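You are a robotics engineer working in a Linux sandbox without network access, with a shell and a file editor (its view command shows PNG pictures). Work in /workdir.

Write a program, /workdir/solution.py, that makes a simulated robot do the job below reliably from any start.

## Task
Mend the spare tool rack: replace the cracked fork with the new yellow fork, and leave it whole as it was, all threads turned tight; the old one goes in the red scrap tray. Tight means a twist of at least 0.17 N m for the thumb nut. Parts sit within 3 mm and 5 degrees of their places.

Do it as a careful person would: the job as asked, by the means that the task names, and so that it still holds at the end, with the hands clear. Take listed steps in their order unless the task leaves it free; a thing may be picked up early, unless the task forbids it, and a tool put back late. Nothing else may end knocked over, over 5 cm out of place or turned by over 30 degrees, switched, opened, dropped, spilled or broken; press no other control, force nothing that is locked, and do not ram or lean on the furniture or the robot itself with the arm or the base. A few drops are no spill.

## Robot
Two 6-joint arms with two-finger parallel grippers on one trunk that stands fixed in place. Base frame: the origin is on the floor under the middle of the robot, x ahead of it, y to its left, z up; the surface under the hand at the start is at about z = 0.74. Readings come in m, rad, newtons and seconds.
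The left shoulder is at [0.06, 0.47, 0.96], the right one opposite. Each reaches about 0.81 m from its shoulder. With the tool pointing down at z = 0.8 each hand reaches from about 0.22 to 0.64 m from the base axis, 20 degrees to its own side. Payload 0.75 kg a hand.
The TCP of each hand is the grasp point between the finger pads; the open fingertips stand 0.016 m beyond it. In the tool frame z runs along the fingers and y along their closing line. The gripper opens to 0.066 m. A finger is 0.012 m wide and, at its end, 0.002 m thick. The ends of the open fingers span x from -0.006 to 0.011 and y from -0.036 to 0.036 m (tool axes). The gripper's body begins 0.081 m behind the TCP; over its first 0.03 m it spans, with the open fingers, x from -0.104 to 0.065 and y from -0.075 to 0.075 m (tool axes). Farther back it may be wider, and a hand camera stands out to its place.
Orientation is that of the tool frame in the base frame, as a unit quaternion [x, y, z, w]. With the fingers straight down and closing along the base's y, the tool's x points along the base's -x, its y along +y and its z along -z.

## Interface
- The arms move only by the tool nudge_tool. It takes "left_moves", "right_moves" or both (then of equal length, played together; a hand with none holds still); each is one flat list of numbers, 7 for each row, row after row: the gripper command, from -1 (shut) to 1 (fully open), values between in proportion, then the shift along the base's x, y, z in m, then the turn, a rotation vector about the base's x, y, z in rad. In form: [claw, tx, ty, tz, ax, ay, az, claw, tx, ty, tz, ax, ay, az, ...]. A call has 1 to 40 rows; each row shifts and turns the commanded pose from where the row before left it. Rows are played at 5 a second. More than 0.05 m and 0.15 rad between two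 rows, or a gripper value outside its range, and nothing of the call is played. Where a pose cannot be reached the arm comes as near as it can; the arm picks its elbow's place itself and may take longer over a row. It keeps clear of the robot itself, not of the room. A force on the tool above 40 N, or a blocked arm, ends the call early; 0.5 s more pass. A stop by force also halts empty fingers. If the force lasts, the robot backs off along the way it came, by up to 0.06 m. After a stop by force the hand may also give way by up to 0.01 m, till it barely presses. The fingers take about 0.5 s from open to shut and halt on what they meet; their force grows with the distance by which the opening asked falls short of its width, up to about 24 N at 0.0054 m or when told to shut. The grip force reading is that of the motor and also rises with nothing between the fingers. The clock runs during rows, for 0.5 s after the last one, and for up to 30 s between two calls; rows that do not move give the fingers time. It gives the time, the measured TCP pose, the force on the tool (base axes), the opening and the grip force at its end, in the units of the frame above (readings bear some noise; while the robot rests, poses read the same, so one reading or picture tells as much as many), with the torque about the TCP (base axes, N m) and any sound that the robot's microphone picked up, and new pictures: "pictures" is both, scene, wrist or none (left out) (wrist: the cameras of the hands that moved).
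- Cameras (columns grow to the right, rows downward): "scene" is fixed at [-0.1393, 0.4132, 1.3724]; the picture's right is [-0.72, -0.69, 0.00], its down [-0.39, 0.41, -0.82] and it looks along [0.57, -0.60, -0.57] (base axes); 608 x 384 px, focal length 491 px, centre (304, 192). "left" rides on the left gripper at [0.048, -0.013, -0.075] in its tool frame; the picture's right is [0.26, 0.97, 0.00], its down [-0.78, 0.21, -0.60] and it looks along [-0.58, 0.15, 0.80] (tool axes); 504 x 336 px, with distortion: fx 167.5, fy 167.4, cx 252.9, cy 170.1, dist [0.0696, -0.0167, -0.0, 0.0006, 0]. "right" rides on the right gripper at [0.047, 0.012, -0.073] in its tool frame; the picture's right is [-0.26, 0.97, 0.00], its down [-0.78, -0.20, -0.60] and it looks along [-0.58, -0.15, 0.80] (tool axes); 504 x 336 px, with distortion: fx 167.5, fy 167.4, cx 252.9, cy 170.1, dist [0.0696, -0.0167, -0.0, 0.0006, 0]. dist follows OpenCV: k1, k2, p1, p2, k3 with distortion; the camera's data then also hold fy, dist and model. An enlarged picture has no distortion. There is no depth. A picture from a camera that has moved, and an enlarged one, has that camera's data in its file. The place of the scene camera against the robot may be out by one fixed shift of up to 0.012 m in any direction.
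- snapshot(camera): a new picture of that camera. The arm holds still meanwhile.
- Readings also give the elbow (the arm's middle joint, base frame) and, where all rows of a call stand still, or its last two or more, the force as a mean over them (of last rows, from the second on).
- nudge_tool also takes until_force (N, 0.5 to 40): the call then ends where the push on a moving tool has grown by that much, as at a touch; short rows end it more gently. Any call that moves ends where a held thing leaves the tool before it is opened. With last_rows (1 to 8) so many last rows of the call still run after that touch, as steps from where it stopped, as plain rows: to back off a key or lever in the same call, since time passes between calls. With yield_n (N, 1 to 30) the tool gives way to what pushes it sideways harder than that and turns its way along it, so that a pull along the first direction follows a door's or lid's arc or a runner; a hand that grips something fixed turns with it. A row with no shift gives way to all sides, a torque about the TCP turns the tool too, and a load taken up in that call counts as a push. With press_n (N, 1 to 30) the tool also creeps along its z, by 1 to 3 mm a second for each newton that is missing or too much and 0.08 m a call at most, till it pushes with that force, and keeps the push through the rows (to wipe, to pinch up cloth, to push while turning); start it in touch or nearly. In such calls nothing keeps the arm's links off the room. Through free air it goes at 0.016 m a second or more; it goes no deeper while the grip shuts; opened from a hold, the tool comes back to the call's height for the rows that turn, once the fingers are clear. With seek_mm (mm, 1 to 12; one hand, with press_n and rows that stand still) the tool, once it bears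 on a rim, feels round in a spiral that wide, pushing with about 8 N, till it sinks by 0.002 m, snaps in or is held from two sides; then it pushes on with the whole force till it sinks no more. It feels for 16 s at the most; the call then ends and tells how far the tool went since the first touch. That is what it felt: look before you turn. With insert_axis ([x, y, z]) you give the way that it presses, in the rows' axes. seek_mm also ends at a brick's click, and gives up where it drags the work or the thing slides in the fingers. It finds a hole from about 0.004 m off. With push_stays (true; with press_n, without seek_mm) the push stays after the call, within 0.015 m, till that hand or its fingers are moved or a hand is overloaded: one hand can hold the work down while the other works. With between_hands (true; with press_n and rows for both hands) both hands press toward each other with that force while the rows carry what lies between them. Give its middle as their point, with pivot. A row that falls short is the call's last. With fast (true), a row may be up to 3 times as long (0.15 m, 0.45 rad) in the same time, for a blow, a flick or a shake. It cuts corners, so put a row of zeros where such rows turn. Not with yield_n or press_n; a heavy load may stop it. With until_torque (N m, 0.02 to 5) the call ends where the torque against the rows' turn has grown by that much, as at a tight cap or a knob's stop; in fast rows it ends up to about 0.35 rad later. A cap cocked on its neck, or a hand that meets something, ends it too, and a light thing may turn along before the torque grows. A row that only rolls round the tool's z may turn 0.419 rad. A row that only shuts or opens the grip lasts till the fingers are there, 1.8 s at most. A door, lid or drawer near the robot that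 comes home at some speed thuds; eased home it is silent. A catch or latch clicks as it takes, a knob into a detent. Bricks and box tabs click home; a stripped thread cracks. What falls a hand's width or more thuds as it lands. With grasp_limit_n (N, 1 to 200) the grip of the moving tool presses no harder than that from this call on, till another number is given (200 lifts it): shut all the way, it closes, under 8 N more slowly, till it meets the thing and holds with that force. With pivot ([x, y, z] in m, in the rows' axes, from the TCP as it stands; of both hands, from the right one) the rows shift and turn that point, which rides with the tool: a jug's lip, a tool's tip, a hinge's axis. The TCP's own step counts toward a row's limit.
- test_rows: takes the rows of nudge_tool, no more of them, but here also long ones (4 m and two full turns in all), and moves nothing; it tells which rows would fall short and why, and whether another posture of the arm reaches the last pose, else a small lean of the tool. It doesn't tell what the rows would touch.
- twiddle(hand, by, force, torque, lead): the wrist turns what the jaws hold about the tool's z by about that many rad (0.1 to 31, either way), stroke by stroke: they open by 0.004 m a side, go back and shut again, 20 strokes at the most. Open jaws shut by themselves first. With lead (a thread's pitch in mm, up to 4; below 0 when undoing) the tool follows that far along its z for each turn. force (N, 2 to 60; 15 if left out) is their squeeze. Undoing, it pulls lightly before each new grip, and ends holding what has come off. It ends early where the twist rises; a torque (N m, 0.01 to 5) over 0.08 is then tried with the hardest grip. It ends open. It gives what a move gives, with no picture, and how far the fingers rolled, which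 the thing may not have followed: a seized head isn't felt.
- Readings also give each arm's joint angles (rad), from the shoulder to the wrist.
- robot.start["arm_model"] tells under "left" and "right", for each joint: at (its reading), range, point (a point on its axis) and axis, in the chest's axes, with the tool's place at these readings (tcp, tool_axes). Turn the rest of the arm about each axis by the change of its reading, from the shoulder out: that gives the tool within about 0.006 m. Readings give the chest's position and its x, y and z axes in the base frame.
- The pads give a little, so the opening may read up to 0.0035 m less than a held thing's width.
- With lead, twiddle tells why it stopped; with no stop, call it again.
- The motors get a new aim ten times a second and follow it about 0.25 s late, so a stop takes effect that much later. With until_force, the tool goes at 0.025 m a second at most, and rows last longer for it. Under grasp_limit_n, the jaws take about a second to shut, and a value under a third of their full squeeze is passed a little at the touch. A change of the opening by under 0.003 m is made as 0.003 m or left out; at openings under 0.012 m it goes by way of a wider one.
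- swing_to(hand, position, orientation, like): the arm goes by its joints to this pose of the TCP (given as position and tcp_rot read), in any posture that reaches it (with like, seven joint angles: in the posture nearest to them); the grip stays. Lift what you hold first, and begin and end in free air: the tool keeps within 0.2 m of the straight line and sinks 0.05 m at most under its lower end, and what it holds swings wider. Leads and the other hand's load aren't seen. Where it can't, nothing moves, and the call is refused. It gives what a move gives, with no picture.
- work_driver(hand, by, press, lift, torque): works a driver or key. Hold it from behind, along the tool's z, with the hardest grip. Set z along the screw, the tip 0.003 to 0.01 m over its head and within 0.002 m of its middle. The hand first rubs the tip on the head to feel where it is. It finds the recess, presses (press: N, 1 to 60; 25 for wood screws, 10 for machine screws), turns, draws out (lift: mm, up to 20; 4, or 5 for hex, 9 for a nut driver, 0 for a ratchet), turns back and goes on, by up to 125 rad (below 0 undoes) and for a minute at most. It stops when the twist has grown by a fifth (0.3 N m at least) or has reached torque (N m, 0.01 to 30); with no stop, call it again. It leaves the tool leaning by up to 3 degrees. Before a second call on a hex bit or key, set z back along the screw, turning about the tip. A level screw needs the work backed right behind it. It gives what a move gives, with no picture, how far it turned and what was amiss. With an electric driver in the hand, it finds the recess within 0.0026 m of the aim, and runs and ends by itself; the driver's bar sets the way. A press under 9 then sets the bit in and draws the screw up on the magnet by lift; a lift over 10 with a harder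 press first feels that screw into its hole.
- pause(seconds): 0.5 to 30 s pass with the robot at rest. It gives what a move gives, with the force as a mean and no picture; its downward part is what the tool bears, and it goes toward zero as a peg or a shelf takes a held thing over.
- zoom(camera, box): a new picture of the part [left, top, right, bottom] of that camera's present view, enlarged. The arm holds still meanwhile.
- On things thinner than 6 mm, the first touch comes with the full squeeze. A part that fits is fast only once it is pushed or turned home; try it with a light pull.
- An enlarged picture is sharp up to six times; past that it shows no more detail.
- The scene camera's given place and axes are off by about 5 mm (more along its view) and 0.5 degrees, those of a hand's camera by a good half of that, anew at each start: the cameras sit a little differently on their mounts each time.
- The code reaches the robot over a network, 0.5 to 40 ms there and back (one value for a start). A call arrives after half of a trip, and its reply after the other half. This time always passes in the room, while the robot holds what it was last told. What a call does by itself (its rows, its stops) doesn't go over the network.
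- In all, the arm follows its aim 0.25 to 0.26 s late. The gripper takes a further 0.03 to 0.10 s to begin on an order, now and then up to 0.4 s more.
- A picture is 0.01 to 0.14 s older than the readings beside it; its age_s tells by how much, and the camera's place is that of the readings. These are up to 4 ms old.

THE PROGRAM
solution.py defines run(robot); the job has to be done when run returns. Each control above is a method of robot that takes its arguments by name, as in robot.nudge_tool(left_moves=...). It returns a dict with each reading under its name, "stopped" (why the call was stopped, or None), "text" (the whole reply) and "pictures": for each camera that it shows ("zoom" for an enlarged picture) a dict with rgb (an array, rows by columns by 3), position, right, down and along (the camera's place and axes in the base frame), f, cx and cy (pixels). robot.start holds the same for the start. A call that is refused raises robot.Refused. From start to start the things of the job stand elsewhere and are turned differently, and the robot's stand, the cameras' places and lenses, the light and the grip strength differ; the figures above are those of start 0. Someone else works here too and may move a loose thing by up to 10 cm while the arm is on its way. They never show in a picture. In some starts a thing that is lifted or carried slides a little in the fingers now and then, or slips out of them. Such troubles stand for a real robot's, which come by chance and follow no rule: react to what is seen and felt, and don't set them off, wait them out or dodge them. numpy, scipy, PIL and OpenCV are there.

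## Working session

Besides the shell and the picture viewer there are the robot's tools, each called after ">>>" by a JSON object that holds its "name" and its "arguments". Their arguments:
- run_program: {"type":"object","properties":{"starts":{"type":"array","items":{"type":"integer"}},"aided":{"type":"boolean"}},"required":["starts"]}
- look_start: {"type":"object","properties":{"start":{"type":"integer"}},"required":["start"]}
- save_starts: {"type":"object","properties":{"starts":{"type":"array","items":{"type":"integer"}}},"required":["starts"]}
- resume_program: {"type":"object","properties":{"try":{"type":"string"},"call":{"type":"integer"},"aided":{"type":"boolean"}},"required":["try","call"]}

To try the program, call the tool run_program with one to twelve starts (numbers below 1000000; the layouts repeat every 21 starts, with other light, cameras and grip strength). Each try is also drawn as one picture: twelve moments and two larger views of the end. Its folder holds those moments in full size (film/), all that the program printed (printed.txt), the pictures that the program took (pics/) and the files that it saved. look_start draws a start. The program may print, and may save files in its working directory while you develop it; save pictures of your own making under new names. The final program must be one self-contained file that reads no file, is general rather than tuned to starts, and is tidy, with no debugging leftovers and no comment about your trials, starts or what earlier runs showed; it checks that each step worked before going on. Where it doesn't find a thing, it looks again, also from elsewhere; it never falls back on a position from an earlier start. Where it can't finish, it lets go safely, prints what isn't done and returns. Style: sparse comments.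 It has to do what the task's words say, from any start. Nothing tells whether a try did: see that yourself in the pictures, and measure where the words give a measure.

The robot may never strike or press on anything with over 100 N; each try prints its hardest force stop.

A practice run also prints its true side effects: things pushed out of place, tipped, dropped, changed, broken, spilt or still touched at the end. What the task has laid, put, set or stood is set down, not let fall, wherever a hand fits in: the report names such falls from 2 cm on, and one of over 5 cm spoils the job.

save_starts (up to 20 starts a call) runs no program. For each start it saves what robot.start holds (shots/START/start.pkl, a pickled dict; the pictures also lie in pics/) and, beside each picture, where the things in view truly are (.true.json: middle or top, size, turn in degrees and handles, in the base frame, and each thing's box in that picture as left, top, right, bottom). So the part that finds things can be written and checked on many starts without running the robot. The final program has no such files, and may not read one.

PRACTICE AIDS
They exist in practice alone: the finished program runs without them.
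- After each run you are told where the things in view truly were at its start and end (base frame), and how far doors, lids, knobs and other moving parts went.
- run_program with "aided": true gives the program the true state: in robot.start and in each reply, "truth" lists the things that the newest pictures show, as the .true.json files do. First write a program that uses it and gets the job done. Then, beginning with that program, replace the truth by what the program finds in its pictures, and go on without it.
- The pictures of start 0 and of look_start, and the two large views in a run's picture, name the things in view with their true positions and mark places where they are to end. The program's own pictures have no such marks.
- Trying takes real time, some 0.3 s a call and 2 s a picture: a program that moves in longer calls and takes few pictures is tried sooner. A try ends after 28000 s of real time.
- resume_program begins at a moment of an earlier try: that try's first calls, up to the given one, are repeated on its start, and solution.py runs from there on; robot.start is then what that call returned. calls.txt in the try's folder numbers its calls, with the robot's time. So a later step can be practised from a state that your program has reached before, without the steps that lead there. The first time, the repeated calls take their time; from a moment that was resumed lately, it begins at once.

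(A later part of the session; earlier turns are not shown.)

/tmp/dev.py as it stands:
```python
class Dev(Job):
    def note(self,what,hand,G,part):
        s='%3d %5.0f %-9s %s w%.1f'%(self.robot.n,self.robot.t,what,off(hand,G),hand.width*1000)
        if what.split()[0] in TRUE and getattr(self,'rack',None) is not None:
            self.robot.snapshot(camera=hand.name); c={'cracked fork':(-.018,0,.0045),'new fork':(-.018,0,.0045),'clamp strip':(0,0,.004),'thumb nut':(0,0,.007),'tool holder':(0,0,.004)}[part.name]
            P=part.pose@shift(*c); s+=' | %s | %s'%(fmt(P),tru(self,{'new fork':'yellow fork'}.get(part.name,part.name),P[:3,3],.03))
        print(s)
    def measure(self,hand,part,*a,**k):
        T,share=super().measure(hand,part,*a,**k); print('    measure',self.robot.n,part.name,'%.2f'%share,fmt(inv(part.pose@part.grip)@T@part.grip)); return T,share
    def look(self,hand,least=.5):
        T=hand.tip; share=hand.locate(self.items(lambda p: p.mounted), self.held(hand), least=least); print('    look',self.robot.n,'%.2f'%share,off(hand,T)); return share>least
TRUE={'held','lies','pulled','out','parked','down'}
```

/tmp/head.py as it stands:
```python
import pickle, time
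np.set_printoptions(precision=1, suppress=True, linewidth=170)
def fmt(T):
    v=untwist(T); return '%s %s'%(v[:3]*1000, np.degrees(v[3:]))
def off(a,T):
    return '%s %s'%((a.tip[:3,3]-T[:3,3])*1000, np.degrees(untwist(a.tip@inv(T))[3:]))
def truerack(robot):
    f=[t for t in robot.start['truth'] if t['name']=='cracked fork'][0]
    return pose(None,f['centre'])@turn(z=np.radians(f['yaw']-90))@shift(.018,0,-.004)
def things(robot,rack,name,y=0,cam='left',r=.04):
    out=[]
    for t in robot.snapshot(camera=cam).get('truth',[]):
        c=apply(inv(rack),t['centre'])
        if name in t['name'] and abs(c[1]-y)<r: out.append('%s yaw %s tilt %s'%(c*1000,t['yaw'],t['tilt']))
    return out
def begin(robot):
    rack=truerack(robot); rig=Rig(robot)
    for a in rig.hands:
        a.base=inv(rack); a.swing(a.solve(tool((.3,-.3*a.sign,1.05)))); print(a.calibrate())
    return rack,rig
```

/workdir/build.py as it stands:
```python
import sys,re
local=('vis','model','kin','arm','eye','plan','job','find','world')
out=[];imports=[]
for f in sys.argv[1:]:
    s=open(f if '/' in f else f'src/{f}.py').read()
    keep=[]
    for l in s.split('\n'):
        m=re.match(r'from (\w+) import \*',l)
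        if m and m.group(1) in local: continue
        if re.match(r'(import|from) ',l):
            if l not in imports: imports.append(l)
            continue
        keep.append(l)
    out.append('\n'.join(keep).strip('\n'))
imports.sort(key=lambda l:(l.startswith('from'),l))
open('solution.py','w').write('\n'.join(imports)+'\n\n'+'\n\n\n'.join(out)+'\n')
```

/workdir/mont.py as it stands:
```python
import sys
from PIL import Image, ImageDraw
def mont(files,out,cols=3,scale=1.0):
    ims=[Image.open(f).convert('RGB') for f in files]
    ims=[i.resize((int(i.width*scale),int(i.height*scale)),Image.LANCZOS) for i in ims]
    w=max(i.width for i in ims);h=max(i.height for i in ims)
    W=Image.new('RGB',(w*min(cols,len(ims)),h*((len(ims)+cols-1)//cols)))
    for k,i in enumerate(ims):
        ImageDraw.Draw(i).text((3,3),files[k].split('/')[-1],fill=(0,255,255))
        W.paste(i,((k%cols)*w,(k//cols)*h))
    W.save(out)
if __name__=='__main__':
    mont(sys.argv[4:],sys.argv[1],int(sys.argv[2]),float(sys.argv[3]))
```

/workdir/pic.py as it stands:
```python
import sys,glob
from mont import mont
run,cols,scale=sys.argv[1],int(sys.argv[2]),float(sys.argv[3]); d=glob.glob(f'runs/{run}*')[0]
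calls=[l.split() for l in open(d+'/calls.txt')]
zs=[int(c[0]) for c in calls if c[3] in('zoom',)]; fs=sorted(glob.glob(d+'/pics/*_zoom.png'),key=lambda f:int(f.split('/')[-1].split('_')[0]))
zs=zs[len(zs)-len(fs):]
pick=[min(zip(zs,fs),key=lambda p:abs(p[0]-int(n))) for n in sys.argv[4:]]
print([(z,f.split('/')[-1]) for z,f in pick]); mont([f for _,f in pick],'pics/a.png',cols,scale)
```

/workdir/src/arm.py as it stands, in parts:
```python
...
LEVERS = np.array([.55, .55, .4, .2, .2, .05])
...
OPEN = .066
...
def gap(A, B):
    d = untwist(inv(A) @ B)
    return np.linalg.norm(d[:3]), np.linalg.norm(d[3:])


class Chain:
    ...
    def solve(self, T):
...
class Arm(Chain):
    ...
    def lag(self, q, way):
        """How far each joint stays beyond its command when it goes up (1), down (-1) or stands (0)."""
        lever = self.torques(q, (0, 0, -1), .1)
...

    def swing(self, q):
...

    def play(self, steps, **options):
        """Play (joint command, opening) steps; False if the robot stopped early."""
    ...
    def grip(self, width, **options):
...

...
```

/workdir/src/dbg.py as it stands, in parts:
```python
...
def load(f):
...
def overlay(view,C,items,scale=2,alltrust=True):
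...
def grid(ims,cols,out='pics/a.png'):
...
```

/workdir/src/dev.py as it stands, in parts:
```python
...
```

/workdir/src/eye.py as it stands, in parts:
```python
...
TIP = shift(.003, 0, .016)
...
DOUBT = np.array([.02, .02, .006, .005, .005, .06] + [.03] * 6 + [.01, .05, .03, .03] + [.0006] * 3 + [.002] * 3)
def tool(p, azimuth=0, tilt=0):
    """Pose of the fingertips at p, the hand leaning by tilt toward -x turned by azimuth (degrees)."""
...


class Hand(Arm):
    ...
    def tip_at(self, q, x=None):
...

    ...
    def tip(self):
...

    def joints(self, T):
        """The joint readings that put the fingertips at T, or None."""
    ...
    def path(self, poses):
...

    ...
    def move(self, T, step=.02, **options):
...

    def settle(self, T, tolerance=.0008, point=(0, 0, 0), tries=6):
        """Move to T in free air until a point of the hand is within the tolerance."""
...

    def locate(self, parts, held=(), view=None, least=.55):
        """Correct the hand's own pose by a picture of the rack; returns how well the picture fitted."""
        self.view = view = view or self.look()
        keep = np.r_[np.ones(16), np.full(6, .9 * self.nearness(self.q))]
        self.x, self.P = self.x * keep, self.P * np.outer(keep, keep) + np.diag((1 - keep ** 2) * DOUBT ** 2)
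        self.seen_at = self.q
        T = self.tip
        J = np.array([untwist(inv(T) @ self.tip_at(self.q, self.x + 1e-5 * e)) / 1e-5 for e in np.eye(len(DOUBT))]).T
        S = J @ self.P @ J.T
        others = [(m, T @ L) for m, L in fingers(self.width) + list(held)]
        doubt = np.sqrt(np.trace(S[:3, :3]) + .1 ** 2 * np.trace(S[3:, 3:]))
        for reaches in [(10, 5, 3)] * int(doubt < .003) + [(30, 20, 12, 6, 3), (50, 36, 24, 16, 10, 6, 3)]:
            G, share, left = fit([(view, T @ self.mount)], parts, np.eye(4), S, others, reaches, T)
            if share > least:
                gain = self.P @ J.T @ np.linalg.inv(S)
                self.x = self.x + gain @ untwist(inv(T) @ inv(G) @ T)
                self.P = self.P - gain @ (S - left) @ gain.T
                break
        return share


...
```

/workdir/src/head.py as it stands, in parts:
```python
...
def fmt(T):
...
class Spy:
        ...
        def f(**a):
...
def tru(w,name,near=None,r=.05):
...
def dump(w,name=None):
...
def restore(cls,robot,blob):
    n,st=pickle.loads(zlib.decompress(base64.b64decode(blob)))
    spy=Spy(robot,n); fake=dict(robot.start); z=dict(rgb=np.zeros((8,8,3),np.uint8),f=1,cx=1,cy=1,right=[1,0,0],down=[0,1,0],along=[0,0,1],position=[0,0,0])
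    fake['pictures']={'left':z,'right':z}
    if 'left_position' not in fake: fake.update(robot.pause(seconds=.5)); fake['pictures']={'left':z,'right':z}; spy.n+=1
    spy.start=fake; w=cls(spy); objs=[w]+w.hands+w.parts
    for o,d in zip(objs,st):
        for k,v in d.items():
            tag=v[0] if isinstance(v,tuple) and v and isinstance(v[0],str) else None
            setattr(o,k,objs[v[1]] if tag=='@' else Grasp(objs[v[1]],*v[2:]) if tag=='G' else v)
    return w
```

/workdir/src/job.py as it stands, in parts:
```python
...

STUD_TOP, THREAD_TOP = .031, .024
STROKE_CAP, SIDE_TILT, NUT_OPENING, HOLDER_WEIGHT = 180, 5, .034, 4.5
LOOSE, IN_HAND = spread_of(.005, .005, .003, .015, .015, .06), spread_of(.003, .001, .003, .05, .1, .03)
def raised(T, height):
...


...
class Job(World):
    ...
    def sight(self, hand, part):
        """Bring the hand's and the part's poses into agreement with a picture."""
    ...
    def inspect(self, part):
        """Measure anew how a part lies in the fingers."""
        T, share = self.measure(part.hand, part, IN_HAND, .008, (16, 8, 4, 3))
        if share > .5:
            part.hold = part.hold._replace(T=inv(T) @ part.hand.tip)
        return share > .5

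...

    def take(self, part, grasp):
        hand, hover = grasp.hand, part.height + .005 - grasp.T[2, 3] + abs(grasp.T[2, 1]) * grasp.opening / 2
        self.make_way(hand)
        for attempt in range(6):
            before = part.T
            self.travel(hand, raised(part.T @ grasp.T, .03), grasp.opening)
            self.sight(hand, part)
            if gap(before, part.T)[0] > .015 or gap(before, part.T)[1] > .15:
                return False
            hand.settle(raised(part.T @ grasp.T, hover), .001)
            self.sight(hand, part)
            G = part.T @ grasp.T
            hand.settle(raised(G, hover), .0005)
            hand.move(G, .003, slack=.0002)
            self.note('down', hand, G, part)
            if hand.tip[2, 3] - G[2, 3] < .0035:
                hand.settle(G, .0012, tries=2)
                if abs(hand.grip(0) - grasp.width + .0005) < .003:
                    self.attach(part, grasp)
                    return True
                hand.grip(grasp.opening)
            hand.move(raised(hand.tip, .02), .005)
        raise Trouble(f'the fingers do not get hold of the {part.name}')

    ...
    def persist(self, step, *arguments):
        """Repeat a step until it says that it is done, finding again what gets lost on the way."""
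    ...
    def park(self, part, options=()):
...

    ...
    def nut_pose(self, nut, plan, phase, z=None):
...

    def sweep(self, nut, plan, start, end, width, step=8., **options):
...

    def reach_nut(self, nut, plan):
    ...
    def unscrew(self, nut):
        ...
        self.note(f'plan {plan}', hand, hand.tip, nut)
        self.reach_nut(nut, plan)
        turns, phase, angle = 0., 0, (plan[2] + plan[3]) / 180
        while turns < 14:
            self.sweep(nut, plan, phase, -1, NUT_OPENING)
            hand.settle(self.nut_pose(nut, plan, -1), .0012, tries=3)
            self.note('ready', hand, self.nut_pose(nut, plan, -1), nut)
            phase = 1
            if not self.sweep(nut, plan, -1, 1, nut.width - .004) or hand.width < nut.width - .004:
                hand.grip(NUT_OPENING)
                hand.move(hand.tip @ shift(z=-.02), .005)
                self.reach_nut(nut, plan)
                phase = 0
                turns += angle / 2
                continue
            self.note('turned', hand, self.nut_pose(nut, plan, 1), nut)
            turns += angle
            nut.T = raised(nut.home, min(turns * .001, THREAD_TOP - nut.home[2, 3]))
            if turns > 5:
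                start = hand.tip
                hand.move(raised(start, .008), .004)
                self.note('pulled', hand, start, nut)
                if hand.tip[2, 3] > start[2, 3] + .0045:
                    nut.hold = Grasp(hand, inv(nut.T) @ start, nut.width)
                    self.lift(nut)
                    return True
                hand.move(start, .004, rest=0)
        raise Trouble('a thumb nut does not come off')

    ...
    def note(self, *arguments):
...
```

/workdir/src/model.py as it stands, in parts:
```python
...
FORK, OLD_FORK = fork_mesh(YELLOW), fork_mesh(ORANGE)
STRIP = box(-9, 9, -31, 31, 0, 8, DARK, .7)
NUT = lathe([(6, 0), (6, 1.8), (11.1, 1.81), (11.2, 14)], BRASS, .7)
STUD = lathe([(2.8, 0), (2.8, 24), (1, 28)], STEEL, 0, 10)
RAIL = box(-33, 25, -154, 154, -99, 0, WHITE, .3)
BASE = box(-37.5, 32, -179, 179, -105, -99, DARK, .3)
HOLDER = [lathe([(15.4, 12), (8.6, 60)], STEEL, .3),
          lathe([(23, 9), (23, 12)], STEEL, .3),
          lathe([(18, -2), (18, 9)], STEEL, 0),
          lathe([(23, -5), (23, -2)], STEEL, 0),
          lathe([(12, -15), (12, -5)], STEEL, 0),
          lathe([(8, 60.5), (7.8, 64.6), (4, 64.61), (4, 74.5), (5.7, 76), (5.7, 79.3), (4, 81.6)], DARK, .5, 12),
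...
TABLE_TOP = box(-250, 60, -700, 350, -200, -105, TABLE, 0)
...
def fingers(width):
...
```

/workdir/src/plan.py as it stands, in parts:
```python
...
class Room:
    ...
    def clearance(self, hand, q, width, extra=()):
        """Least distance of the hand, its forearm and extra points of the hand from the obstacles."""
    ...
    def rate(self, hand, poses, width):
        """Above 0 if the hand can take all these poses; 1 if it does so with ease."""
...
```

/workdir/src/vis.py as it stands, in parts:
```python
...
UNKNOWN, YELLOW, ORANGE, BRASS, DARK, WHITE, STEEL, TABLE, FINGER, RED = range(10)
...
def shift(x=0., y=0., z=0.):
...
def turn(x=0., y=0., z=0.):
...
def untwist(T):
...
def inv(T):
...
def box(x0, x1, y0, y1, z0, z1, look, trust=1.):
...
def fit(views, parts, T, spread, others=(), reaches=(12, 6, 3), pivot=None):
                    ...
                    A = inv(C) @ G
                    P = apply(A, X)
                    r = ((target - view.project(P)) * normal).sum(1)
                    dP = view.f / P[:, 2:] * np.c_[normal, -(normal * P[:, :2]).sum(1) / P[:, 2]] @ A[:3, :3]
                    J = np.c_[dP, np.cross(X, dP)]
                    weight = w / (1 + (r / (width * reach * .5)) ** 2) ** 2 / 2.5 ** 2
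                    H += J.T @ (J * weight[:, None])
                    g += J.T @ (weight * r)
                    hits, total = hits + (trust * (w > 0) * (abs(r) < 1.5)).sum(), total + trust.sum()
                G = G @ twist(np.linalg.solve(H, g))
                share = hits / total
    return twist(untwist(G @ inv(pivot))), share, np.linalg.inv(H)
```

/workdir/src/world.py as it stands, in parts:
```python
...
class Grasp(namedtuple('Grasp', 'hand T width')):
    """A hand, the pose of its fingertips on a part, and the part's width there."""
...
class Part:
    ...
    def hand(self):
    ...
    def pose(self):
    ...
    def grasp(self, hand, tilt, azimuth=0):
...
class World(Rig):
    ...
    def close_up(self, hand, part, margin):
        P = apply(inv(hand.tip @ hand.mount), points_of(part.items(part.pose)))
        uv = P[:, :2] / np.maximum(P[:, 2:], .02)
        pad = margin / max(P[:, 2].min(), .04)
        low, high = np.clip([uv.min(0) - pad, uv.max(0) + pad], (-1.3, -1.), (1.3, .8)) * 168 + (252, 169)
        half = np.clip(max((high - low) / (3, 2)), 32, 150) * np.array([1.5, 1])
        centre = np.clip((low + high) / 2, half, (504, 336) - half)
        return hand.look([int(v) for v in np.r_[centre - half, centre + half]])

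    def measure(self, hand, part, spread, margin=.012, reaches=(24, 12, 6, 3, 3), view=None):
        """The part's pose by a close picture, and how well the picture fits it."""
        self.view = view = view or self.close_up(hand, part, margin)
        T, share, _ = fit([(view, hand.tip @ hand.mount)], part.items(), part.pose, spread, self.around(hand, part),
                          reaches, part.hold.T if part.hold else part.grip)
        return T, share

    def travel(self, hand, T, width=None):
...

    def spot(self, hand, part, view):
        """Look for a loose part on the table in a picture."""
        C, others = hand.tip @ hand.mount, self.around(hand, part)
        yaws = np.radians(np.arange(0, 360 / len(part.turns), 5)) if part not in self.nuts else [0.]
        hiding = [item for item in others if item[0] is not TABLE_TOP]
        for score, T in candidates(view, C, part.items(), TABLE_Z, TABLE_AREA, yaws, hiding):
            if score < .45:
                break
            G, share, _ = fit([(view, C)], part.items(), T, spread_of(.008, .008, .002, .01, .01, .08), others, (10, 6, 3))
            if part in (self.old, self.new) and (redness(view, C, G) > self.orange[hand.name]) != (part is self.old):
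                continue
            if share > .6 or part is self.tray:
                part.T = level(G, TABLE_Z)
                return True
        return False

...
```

View /workdir/pics/a.png

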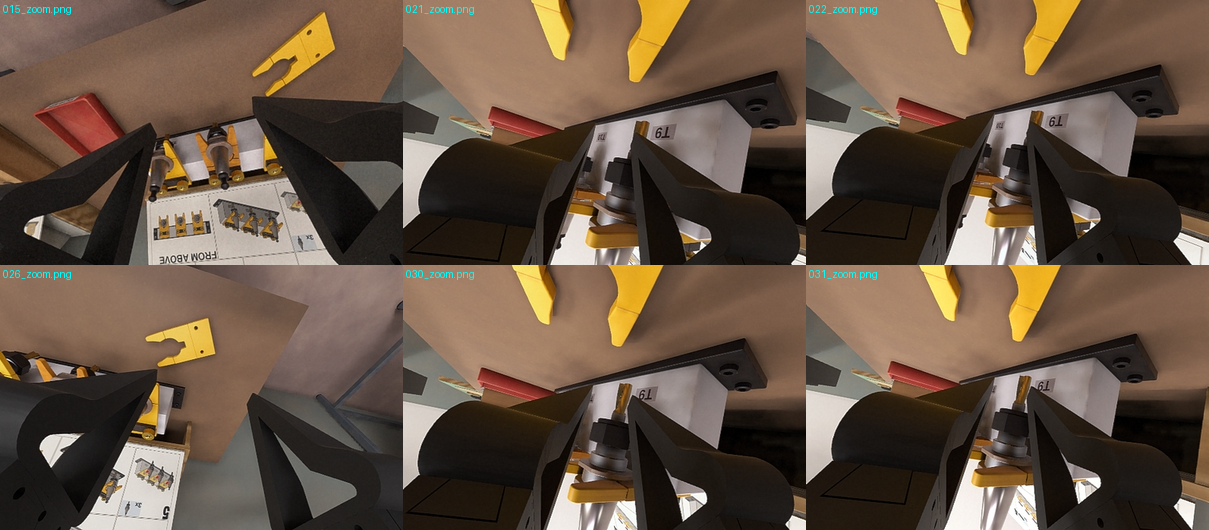

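```bash
cd /workdir; cat > res.py <<'E'
import sys,glob,base64,zlib,os,pickle
d=glob.glob(f'runs/{sys.argv[1]}*')[0]; raw=open(f'{d}/ck_{sys.argv[2]}.pkl','rb').read()
print(os.path.basename(d),'call',pickle.loads(raw)[0])
open('/tmp/blob.py','w').write('BLOB="%s"\n'%base64.b64encode(zlib.compress(raw)).decode())
os.system('python3 build.py vis model arm eye find plan world job head src/dev.py /tmp/blob.py /tmp/main.py && python3 -c "import solution"')
E
cat >> src/dev.py <<'E'
import builtins, traceback
LOG=[]
def print(*a,**k):
    s=' '.join(str(x) for x in a); LOG.append(s); open('log.txt','a').write(s+'\n')
def run(robot):
    t=time.process_time()
    try: main(robot)
    except Exception as e: print(traceback.format_exc()); LOG.append(repr(e))
    builtins.print(LOG[-1][:200],'| cpu',int(time.process_time()-t))
E
cat > /tmp/main.py <<'E'
def main(robot):
    w=restore(Dev,robot,BLOB); w.robot.n=103; h=w.worker; nut=w.nuts[0]; plan=(4,-30,90,0)
    nut.T=raised(nut.home,.0055)
    def T(): w.robot.snapshot(camera='left'); return tru(w,'thumb nut',np.array([0,.022]),.015)
    h.swing(h.q-h.lag(h.q,0)); h.grip(.034); h.move(raised(h.tip,.03),.01); w.reach_nut(nut,plan)
    def pull(n,st=.002):
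        G=h.tip; q0=h.q.copy(); out=[]
        for k in range(1,n+1):
            aim=h.path([raised(G,k*st)])[0]; way=np.sign(aim-q0)*(abs(aim-q0)*LEVERS>.0003)
            ok=h.play([(aim-h.lag(aim,way),None)]*3); out.append('%.1f(%.0fN w%.1f)'%((h.tip[2,3]-G[2,3])*1000,h.force[2],h.width*1000))
            if not ok or h.tip[2,3]-G[2,3]>.003: break
        print(' pull',' '.join(out)); return G
    h.grip(0); print(h.width,h.force,w.reply['left_grasp_force']); G=pull(8); print(T())
    h.grip(.034); h.settle(w.nut_pose(nut,plan,0))
    ph=0
    for k in range(6):
        w.sweep(nut,plan,ph,-.5,.034); h.settle(w.nut_pose(nut,plan,-.5),.001); w.sweep(nut,plan,-.5,.5,0); ph=.5
        nut.T=raised(nut.T,.00025); print(k,T())
        if k>=3:
            G=pull(3)
            if h.tip[2,3]-G[2,3]>.003: break
            h.move(G,.004)
    for k in range(3):
        if h.tip[2,3]-G[2,3]>.003: break
        w.sweep(nut,plan,.5,-.5,.034); h.settle(w.nut_pose(nut,plan,-.5),.001); w.sweep(nut,plan,-.5,.5,0); G=pull(3); print(T())
        if h.tip[2,3]-G[2,3]<.003: h.move(G,.004)
    nut.hold=Grasp(h,inv(nut.T)@G,.022); nut.mounted=False
    h.move(raised(G,.025),.004); print(T(),fmt(nut.pose)); w.inspect(nut); print(fmt(nut.pose))
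    h.move(tool((-.015,.022,.06),0,4),.01); w.look(h); w.inspect(nut); print(T(),fmt(nut.pose))
    h.look((190,20,330,113)); h.move(tool((-.0,.022,.05),0,20),.01); w.look(h); h.look((190,20,330,113)); dump(w,'held')
E
python3 res.py 017_start1 parked
```

```text
017_start1 call 41
```

>>> {"name": "resume_program", "arguments": {"try": "017_start1", "call": 103, "aided": true}}

```text
start 1: the program ran to its end; ended at 351 s after 55 calls; force stops 2, the hardest at 48 N; side effects: fork nuta is still touched; spare holder is still touched; picture: runs/018_start1/film.png
truly, at the start (base frame, m): yellow fork middle [0.447, 0.211, 0.849], turned 90.0 degrees; clamp strip middle [0.465, 0.211, 0.858], turned -90.0 degrees; spare tool holder middle [0.408, 0.211, 0.849], turned -90.0 degrees; yellow fork middle [0.368, 0.323, 0.744], turned -36.0 degrees; clamp strip middle [0.465, 0.103, 0.858], turned -90.0 degrees; spare tool holder middle [0.408, 0.103, 0.849], turned -90.0 degrees; yellow fork middle [0.447, -0.006, 0.849], turned 90.0 degrees; clamp strip middle [0.465, -0.006, 0.858], turned -90.0 degrees; spare tool holder middle [0.408, -0.006, 0.849], turned -90.0 degrees; thumb nut middle [0.465, 0.234, 0.869], turned -90.0 degrees; thumb nut middle [0.465, 0.19, 0.869], turned -90.0 degrees; thumb nut middle [0.465, 0.125, 0.869], turned -90.0 degrees; thumb nut middle [0.465, 0.081, 0.869], turned -90.0 degrees; thumb nut middle [0.465, 0.017, 0.869], turned -90.0 degrees; thumb nut middle [0.465, -0.027, 0.869], turned -90.0 degrees; cracked fork middle [0.447, 0.103, 0.849], turned 90.0 degrees
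truly, at the end (base frame, m): yellow fork middle [0.447, 0.211, 0.849], turned 90.0 degrees; clamp strip middle [0.465, 0.211, 0.858], turned -90.0 degrees; spare tool holder middle [0.408, 0.211, 0.849], turned -90.0 degrees; yellow fork middle [0.368, 0.323, 0.744], turned -36.0 degrees; clamp strip middle [0.465, 0.103, 0.858], turned -90.0 degrees; spare tool holder middle [0.293, -0.296, 0.868], turned -91.0 degrees; yellow fork middle [0.447, -0.006, 0.849], turned 90.0 degrees; clamp strip middle [0.465, -0.006, 0.858], turned -90.0 degrees; spare tool holder middle [0.408, -0.006, 0.849], turned -90.0 degrees; thumb nut middle [0.465, 0.234, 0.869], turned -90.0 degrees; thumb nut middle [0.465, 0.19, 0.869], turned -90.0 degrees; thumb nut middle [0.465, 0.125, 0.895], turned 23.0 degrees; thumb nut middle [0.465, 0.081, 0.869], turned -90.0 degrees; thumb nut middle [0.465, 0.017, 0.869], turned -90.0 degrees; thumb nut middle [0.465, -0.027, 0.869], turned -90.0 degrees; cracked fork middle [0.447, 0.103, 0.849], turned 90.0 degrees
    look 157 0.78 [-0.1 -0.7  0.2] [-0.3  0.  -0.1] | cpu 1
```

```bash
cd /workdir; cat runs/018*/log.txt | cut -c1-220
```

```text
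left hand: stopped in row 2 (left hand): the force on the tool passed its limit at 48 N (the readings are from after the stop); the commanded pose is now the measured one
    look 110 0.75 [-5.4  3.  -5.1] [ 0.9 -0.3  0.2]
    look 114 0.78 [-0.5  0.1 -0.3] [0.2 0.1 0.1]
0.0205 [ 11.9 -11.5   0.5] 32.1
 pull 0.1(-9N w20.5) 0.7(-13N w20.5) 1.6(-11N w19.7) 1.8(-14N w19.4) 2.2(-21N w19.4) 2.7(-20N w19.4) 4.4(-20N w19.2)
['[ 0. 22. 29.] yaw -53 tilt 0']
0 ['[ 0. 22. 30.] yaw 37 tilt 0']
1 ['[ 0. 22. 30.] yaw 127 tilt 0']
2 ['[ 0. 22. 30.] yaw -143 tilt 1']
3 ['[ 0. 22. 30.] yaw -53 tilt 1']
 pull 3.4(-5N w19.4)
['[ 0. 23. 54.] yaw -53 tilt 0'] [ 0.5 22.9 47.9] [0.2 0.2 0.2]
    measure 150 thumb nut 0.31 [-0.4 -0.2 -0.9] [ 0.  -0.2 -0. ]
[ 0.9 23.1 48. ] [0.2 0.3 0.2]
    look 152 0.84 [-0.3  0.1  0.5] [-0.   0.1 -0.1]
    measure 153 thumb nut 0.36 [ 0.3  0.  -1.5] [ 0.1 -0.6 -0. ]
[] [-15.6  22.1  54. ] [ -0.3   0.3 -15.1]
    look 157 0.78 [-0.1 -0.7  0.2] [-0.3  0.  -0.1]
```

```bash
cd /workdir; python3 - <<'E'
s=open('src/head.py').read()
s=s.replace("""else v)
    return w""","""else v)
    for h in w.hands: h.note(fake)
    return w""")
open('src/head.py','w').write(s)
E
python3 pic.py 018 3 .85 150 152 153 155 157 158
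```

```text
[(150, '185_zoom.png'), (152, '187_zoom.png'), (153, '188_zoom.png'), (155, '190_zoom.png'), (157, '192_zoom.png'), (158, '193_zoom.png')]
```

View /workdir/pics/a.png

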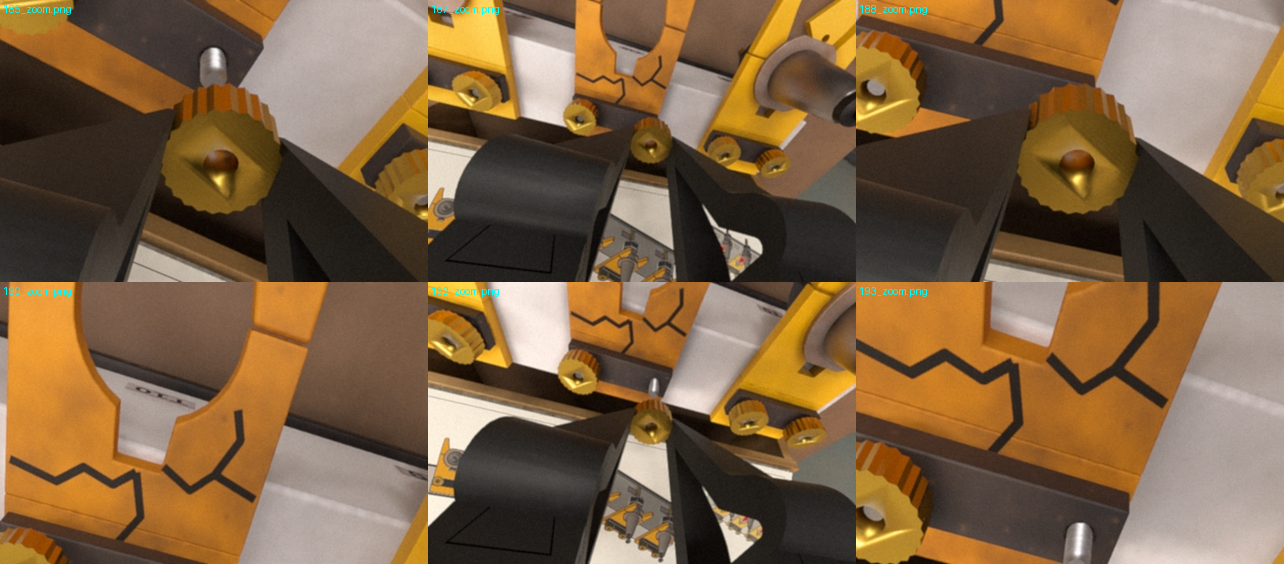

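```bash
cd /workdir
python3 - <<'E'
s=open('src/vis.py').read()
s=s.replace("hits, total = hits + (trust * (w > 0) * (abs(r) < 1.5)).sum(), total + trust.sum()",
"""hits += (trust * (w > 0) * (abs(r) < np.maximum(1.5, .0006 * view.f / P[:, 2]))).sum()
                    total += trust.sum()""")
open('src/vis.py','w').write(s)
s=open('src/eye.py').read()
s=s.replace("""        T = self.tip
        J = np.array([untwist(inv(T) @ self.tip_at(self.q, self.x + 1e-5 * e)) / 1e-5 for e in np.eye(len(DOUBT))]).T
        S = J @ self.P @ J.T
        others = [(m, T @ L) for m, L in fingers(self.width) + list(held)]
        doubt = np.sqrt(np.trace(S[:3, :3]) + .1 ** 2 * np.trace(S[3:, 3:]))
        for reaches in [(10, 5, 3)] * int(doubt < .003) +""","""        T, J = self.tip, self.jacobian(self.q)
        S = J @ self.P @ J.T
        others = [(m, T @ L) for m, L in fingers(self.width) + list(held)]
        for reaches in [(10, 5, 3)] * int(self.doubt(self.q) < .003) +""")
s=s.replace("""    def locate(self""","""    def jacobian(self, q):
        back = inv(self.tip_at(q))
        return np.array([untwist(back @ self.tip_at(q, self.x + 1e-5 * e)) / 1e-5 for e in np.eye(len(DOUBT))]).T

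    def doubt(self, q):
        J = self.jacobian(q)
        return np.sqrt(np.diag(J @ self.P @ J.T) @ [1, 1, 1, .01, .01, .01])

    def locate(self""")
open('src/eye.py','w').write(s)
s=open('src/world.py').read()
s=s.replace("32, 150)","50, 150)")
s=s.replace("reaches=(24, 12, 6, 3, 3), view=None):","reaches=(30, 16, 8, 4, 3)):").replace("view = view or self.close_up","view = self.close_up")
s=s.replace("""    def spot(self""","""    def survey(self, hand):
        \"\"\"Look at the rack from those postures in which the hand's pose is the least certain.\"\"\"
        room = self.room(hand)
        poses = [tool((-.05, self.middle, 0), a * hand.sign, tilt) @ turn(z=roll) @ shift(z=-back)
                 for a in (-25, 15, 55) for tilt, back in ((12, .15), (35, .16), (58, .14)) for roll in (-1.2, 0, 1.2)]
        poses = [T for T in poses if room.rate(hand, [T], OPEN) >= 1 and room.clearance(hand, hand.joints(T), OPEN) > .03]
        for _ in range(min(5, len(poses))):
            doubts = [hand.doubt(hand.solve(inv(hand.base) @ T @ inv(TIP)) - hand.x[6:12]) for T in poses]
            T = poses.pop(int(np.argmax(doubts)))
            if hand.joints(T) is not None:
                self.travel(hand, T)
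                self.look(hand, .6)

    def spot(self""")
open('src/world.py','w').write(s)
s=open('src/job.py').read()
s=s.replace("self.measure(part.hand, part, IN_HAND, .008, (16, 8, 4, 3))","self.measure(part.hand, part, IN_HAND, .008)")
s=s.replace("""        for attempt in range(6):
            before = part.T
            self.travel(hand, raised(part.T @ grasp.T, .03), grasp.opening)
            self.sight(hand, part)
            if gap(before, part.T)[0] > .015 or gap(before, part.T)[1] > .15:
                return False
            hand.settle(raised(part.T @ grasp.T, hover), .001)
            self.sight(hand, part)
""","""        for attempt in range(6):
            before = part.T
            for back in (.06, .025, 0)[min(attempt, 1):]:
                G = raised(part.T @ grasp.T, hover) @ shift(z=-back)
                if back:
                    self.approach(hand, G, grasp.opening)
                else:
                    hand.settle(G, .001)
                self.sight(hand, part)
                if gap(before, part.T)[0] > .02 or gap(before, part.T)[1] > .2:
                    return False
""")
s=s.replace("""    def take(self""","""    def approach(self, hand, T, width):
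        \"\"\"Travel to T, or as far back along the fingers as there is room for.\"\"\"
        room = self.room(hand)
        for ahead in (0, .015, .03, .045):
            if room.rate(hand, [T @ shift(z=ahead)], width) > .3:
                break
        else:
            ahead = 0
        self.travel(hand, T @ shift(z=ahead), width)

    def take(self""")
open('src/job.py','w').write(s)
s=open('src/dev.py').read()
s=s.replace("""    def measure(self,hand,part,*a,**k):
        T,share=super().measure(hand,part,*a,**k);""","""    def keep(self,hand,part=None,T=None):
        items=self.items(lambda p:p is not part)+(part.items(T) if part else [])+[(m,hand.tip@L) for m,L in fingers(hand.width)]
        CAMS[self.robot.n]=(hand.tip@hand.mount,[(REG[id(m)],L) for m,L in items],hand.tip); pickle.dump(CAMS,open('cams.pkl','wb'))
    def spot(self,hand,part,view):
        ok=super().spot(hand,part,view); print('    spot',self.robot.n,part.name,ok and fmt(part.T)); self.keep(hand); return ok
    def measure(self,hand,part,*a,**k):
        T,share=super().measure(hand,part,*a,**k); self.keep(hand,part,T);""")
s=s.replace("least=least); print","least=least); self.keep(hand); print")
s=s.replace("TRUE={","""CAMS={}; REG={id(eval(k)):k for k in 'FORK OLD_FORK STRIP NUT STUD RAIL BASE TABLE_TOP'.split()+['HOLDER[%d]'%i for i in range(len(HOLDER))]+['TRAY[%d]'%i for i in range(5)]+['FINGERS[%d][%d]'%(s,i) for s in(-1,1) for i in range(3)]}
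TRUE={""")
open('src/dev.py','w').write(s)
E
cat > src/ovl.py <<'E'
import sys,glob,pickle
from dbg import *
def views(run):
    d=glob.glob(f'runs/{run}*')[0]; calls=[l.split() for l in open(d+'/calls.txt')]
    zs=[int(c[0]) for c in calls if c[3]=='zoom']; fs=sorted(glob.glob(d+'/pics/*_zoom.png'),key=lambda f:int(f.split('/')[-1].split('_')[0]))
    files=dict(zip(zs[len(zs)-len(fs):],fs)); cams=pickle.load(open(d+'/cams.pkl','rb'))
    def get(n):
        n=min((k for k in cams if k in files),key=lambda k:abs(k-n)); C,items,tip=cams[n]
        return load(files[n]),C,[(eval(k),L) for k,L in items],tip,n
    return get
E
cat > ov.py <<'E'
import sys; sys.path.insert(0,'src')
from ovl import *
get=views(sys.argv[1]); ims=[]
for n in sys.argv[4:]:
    v,C,items,tip,n=get(int(n)); im=overlay(v,C,items,float(sys.argv[3])); cv2.putText(im,str(n),(4,14),0,.5,(255,255,0)); ims.append(im)
grid(ims,int(sys.argv[2]))
E
cat > /tmp/main.py <<'E'
def main(robot):
    w=restore(Dev,robot,BLOB); h=w.worker; nut=w.nuts[0]; plan=(4,-30,90,0)
    def T(): w.robot.snapshot(camera='left'); return tru(w,'thumb nut',np.array([0,.022]),.025)
    nut.hold=nut.hold._replace(T=shift(z=-.004)@nut.hold.T)
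    w.inspect(nut); w.inspect(nut); print(T(),fmt(nut.pose))
    w.park(nut); print(fmt(nut.pose),tru(w,'thumb nut',nut.pose[:3,3]))
    w.survey(h)
    nut=w.nuts[1]; w.persist(w.unscrew,nut); dump(w,f'off1'); w.persist(w.park,nut); dump(w,f'nut1')
    w.persist(w.dismount,w.strip); w.persist(w.park,w.strip); dump(w,'strip')
    w.persist(w.dismount,w.old); w.persist(w.park,w.old); dump(w,'old')
    for T in (tool((-.04,0,.06),0,30),tool((-.04,0,.035),0,55),tool((-.03,.03,.05),-50,45)):
        w.travel(h,T); w.look(h); w.measure(h,Part('studs',[box(-5,5,-25,25,0,30,STEEL,0)] and [STUD],shift(0,.022)),LOOSE*1e-6)
    dump(w,'bare')
E
python3 - <<'E'
s=open('/workdir/src/job.py').read()
s=s.replace("self.sweep(nut, plan, -1, 1, nut.width - .004) or","self.sweep(nut, plan, -1, 1, 0 if turns + angle > 5.9 else nut.width - .004) or")
s=s.replace("""            if turns > 5:
                start = hand.tip
                hand.move(raised(start, .008), .004)
                self.note('pulled', hand, start, nut)
                if hand.tip[2, 3] > start[2, 3] + .0045:
""","""            if turns > 5.9:
                start = hand.tip
                hand.move(raised(start, .005), .005)
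                self.note('pulled', hand, start, nut)
                if hand.tip[2, 3] > start[2, 3] + .003 and hand.width > nut.width - .004:
""").replace("STUD_TOP, THREAD_TOP = .031, .024","STUD_TOP, THREAD_TOP = .031, .0232")
open('/workdir/src/job.py','w').write(s)
E
python3 res.py 018 held
```

```text
018_start1 call 158
```

>>> {"name": "resume_program", "arguments": {"try": "018_start1", "call": 158, "aided": true}}

```text
start 1: the program ran to its end; ended at 369 s after 14 calls; force stops 2, the hardest at 48 N; side effects: spare holder is still touched; picture: runs/019_start1/film.png
truly, at the start (base frame, m): yellow fork middle [0.447, 0.211, 0.849], turned 90.0 degrees; clamp strip middle [0.465, 0.211, 0.858], turned -90.0 degrees; spare tool holder middle [0.408, 0.211, 0.849], turned -90.0 degrees; yellow fork middle [0.368, 0.323, 0.744], turned -36.0 degrees; clamp strip middle [0.465, 0.103, 0.858], turned -90.0 degrees; spare tool holder middle [0.408, 0.103, 0.849], turned -90.0 degrees; yellow fork middle [0.447, -0.006, 0.849], turned 90.0 degrees; clamp strip middle [0.465, -0.006, 0.858], turned -90.0 degrees; spare tool holder middle [0.408, -0.006, 0.849], turned -90.0 degrees; thumb nut middle [0.465, 0.234, 0.869], turned -90.0 degrees; thumb nut middle [0.465, 0.19, 0.869], turned -90.0 degrees; thumb nut middle [0.465, 0.125, 0.869], turned -90.0 degrees; thumb nut middle [0.465, 0.081, 0.869], turned -90.0 degrees; thumb nut middle [0.465, 0.017, 0.869], turned -90.0 degrees; thumb nut middle [0.465, -0.027, 0.869], turned -90.0 degrees; cracked fork middle [0.447, 0.103, 0.849], turned 90.0 degrees
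truly, at the end (base frame, m): yellow fork middle [0.447, 0.211, 0.849], turned 90.0 degrees; clamp strip middle [0.465, 0.211, 0.858], turned -90.0 degrees; spare tool holder middle [0.408, 0.211, 0.849], turned -90.0 degrees; yellow fork middle [0.368, 0.323, 0.744], turned -36.0 degrees; clamp strip middle [0.465, 0.103, 0.858], turned -90.0 degrees; spare tool holder middle [0.293, -0.296, 0.867], turned -91.0 degrees; yellow fork middle [0.447, -0.006, 0.849], turned 90.0 degrees; clamp strip middle [0.465, -0.006, 0.858], turned -90.0 degrees; spare tool holder middle [0.408, -0.006, 0.849], turned -90.0 degrees; thumb nut middle [0.465, 0.234, 0.869], turned -90.0 degrees; thumb nut middle [0.465, 0.19, 0.869], turned -90.0 degrees; thumb nut middle [0.281, 0.181, 0.747], turned -123.0 degrees; thumb nut middle [0.465, 0.081, 0.869], turned -90.0 degrees; thumb nut middle [0.465, 0.017, 0.869], turned -90.0 degrees; thumb nut middle [0.465, -0.027, 0.869], turned -90.0 degrees; cracked fork middle [0.447, 0.103, 0.849], turned 90.0 degrees
KeyError('centre') | cpu 1
```

```bash
cd /workdir; grep -v 'ready\|turned' runs/019*/log.txt | cut -c1-200
```

```text
    measure 159 thumb nut 0.63 [-2.2 -0.7 -3.5] [ 0.3 -0.8  0. ]
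    measure 160 thumb nut 0.64 [ 0.2  0.2 -0.6] [ 0.1 -0.5 -0. ]
['[ 0. 22. 50.] yaw -67 tilt 16'] [-0.7 21.4 43.3] [  1.7 -16.9 -14.9]
    measure 164 thumb nut 0.40 [-0.   0.1  0.2] [ 0.1 -0.3 -0. ]
166   365 set True  [ 0.1 -0.2  2.6] [-0.1 -0.2 -0.2] w19.4
    measure 170 thumb nut 0.56 [-0.1 -0.9 -0.6] [-0.  -0.  -0.2]
    spot 171 thumb nut [-187.6   78.5 -105. ] [0. 0. 0.]
Traceback (most recent call last):
  File "solution.py", line 1410, in run
    try: main(robot)
         ~~~~^^^^^^^
  File "solution.py", line 1423, in main
    w.park(nut); print(fmt(nut.pose),tru(w,'thumb nut',nut.pose[:3,3]))
    ~~~~~~^^^^^
  File "solution.py", line 1206, in park
    self.set_down(part, self.free_place(part, part.hold, options))
    ~~~~~~~~~~~~~^^^^^^^^^^^^^^^^^^^^^^^^^^^^^^^^^^^^^^^^^^^^^^^^^
  File "solution.py", line 1162, in set_down
    self.note('lies', hand, G, part)
    ~~~~~~~~~^^^^^^^^^^^^^^^^^^^^^^^
  File "solution.py", line 1392, in note
    P=part.pose@shift(*c); s+=' | %s | %s'%(fmt(P),tru(self,{'new fork':'yellow fork'}.get(part.name,part.name),P[:3,3],.03))
                                                   ~~~^^^^^^^^^^^^^^^^^^^^^^^^^^^^^^^^^^^^^^^^^^^^^^^^^^^^^^^^^^^^^^^^^^^^^^
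  File "solution.py", line 1363, in tru
    c=apply(inv(w.rack),t['centre'])
                        ~^^^^^^^^^^
KeyError: 'centre'
```

```bash
cd /workdir; sed -i "s/        c=apply(inv(w.rack),t\['centre'\])/        if 'centre' not in t: continue\n        c=apply(inv(w.rack),t['centre'])/" src/head.py; python3 ov.py 019 2 1.2 160 164 170 171
```

```text
(no output)
```

View /workdir/pics/a.png

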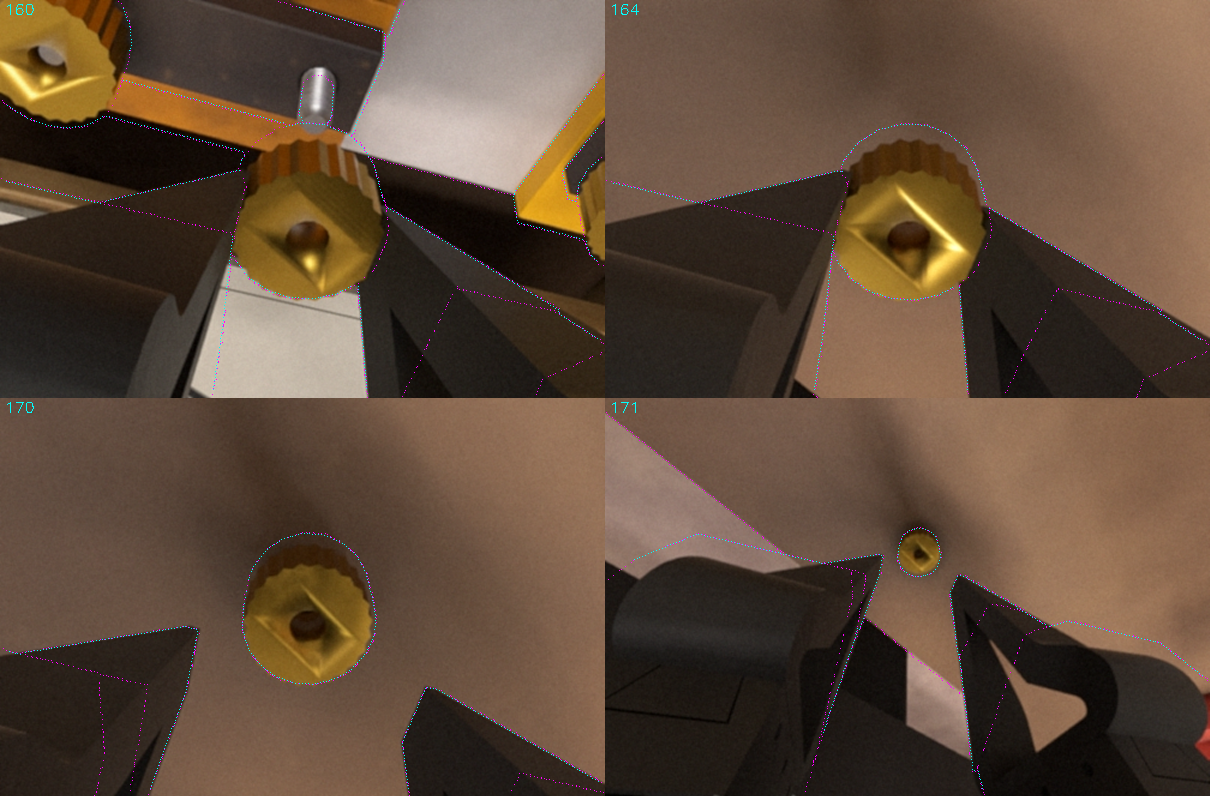

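```bash
cd /workdir; sed -i 's/NUT = lathe(\[(6, 0), (6, 1.8), (11.1, 1.81), (11.2, 14)\], BRASS, .7)/NUT = lathe([(6, 0), (6, 5), (11, 5.01), (11, 14)], BRASS, .7)/' src/model.py
cat > /tmp/main.py <<'E'
def main(robot):
    w=restore(Dev,robot,BLOB); h=w.worker; nut=w.nuts[0]
    nut.hold=nut.hold._replace(T=shift(z=-.004)@nut.hold.T)
    w.inspect(nut); w.inspect(nut)
    w.park(nut)
    w.survey(h)
    def close(T,p):
        w.travel(h,T); w.look(h); q=Part('thumb nut',[NUT],shift(*p)); w.close_up(h,q,.003); w.keep(h)
    close(tool((-.02,-.022,.035),0,62),(0,-.022,.017)); close(tool((-.02,.022,.035),0,62),(0,.022,.017))
    nut=w.nuts[1]; w.persist(w.unscrew,nut); dump(w,f'off1'); w.persist(w.park,nut); dump(w,f'nut1')
    w.persist(w.dismount,w.strip); w.persist(w.park,w.strip); dump(w,'strip')
    w.persist(w.dismount,w.old); w.persist(w.park,w.old); dump(w,'old')
    close(tool((-.02,.022,.035),0,62),(0,.022,.008)); close(tool((-.04,0,.05),0,30),(0,0,0))
    dump(w,'bare')
E
python3 res.py 018 held
```

```text
018_start1 call 158
```

>>> {"name": "resume_program", "arguments": {"try": "018_start1", "call": 158, "aided": true}}

```text
start 1: the program ran to its end; ended at 954 s after 248 calls; force stops 1, the hardest at 40 N; side effects: spare holder is still touched; picture: runs/020_start1/film.png
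truly, at the start (base frame, m): yellow fork middle [0.447, 0.211, 0.849], turned 90.0 degrees; clamp strip middle [0.465, 0.211, 0.858], turned -90.0 degrees; spare tool holder middle [0.408, 0.211, 0.849], turned -90.0 degrees; yellow fork middle [0.368, 0.323, 0.744], turned -36.0 degrees; clamp strip middle [0.465, 0.103, 0.858], turned -90.0 degrees; spare tool holder middle [0.408, 0.103, 0.849], turned -90.0 degrees; yellow fork middle [0.447, -0.006, 0.849], turned 90.0 degrees; clamp strip middle [0.465, -0.006, 0.858], turned -90.0 degrees; spare tool holder middle [0.408, -0.006, 0.849], turned -90.0 degrees; thumb nut middle [0.465, 0.234, 0.869], turned -90.0 degrees; thumb nut middle [0.465, 0.19, 0.869], turned -90.0 degrees; thumb nut middle [0.465, 0.125, 0.869], turned -90.0 degrees; thumb nut middle [0.465, 0.081, 0.869], turned -90.0 degrees; thumb nut middle [0.465, 0.017, 0.869], turned -90.0 degrees; thumb nut middle [0.465, -0.027, 0.869], turned -90.0 degrees; cracked fork middle [0.447, 0.103, 0.849], turned 90.0 degrees
truly, at the end (base frame, m): yellow fork middle [0.447, 0.211, 0.849], turned 90.0 degrees; clamp strip middle [0.465, 0.211, 0.858], turned -90.0 degrees; spare tool holder middle [0.408, 0.211, 0.849], turned -90.0 degrees; yellow fork middle [0.368, 0.323, 0.744], turned -36.0 degrees; clamp strip middle [0.283, 0.106, 0.744], turned 90.0 degrees; spare tool holder middle [0.288, -0.301, 0.857], turned -92.0 degrees; yellow fork middle [0.447, -0.005, 0.849], turned 90.0 degrees; clamp strip middle [0.465, -0.005, 0.858], turned -90.0 degrees; spare tool holder middle [0.408, -0.005, 0.849], turned -90.0 degrees; thumb nut middle [0.465, 0.234, 0.869], turned -90.0 degrees; thumb nut middle [0.465, 0.19, 0.869], turned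 -90.0 degrees; thumb nut middle [0.284, 0.18, 0.747], turned -123.0 degrees; thumb nut middle [0.282, 0.243, 0.747], turned 17.0 degrees; cracked fork middle [0.316, -0.004, 0.744], turned 131.0 degrees; red scrap tray top [0.368, -0.177, 0.744], turned -90.0 degrees; left sprung finger middle [0.387, 0.187, 0.849], turned to -0.0 degrees (shut 0.0, open 16.0)
truly, parts that move: left sprung finger turns from 0 (shut) to 16 (open) degrees: -0 at the start, -0 to -0 on the way, -0 at the end
    look 405 0.65 [0.1 0.  0.3] [-0.  -0.  -0.1] | cpu 19
```

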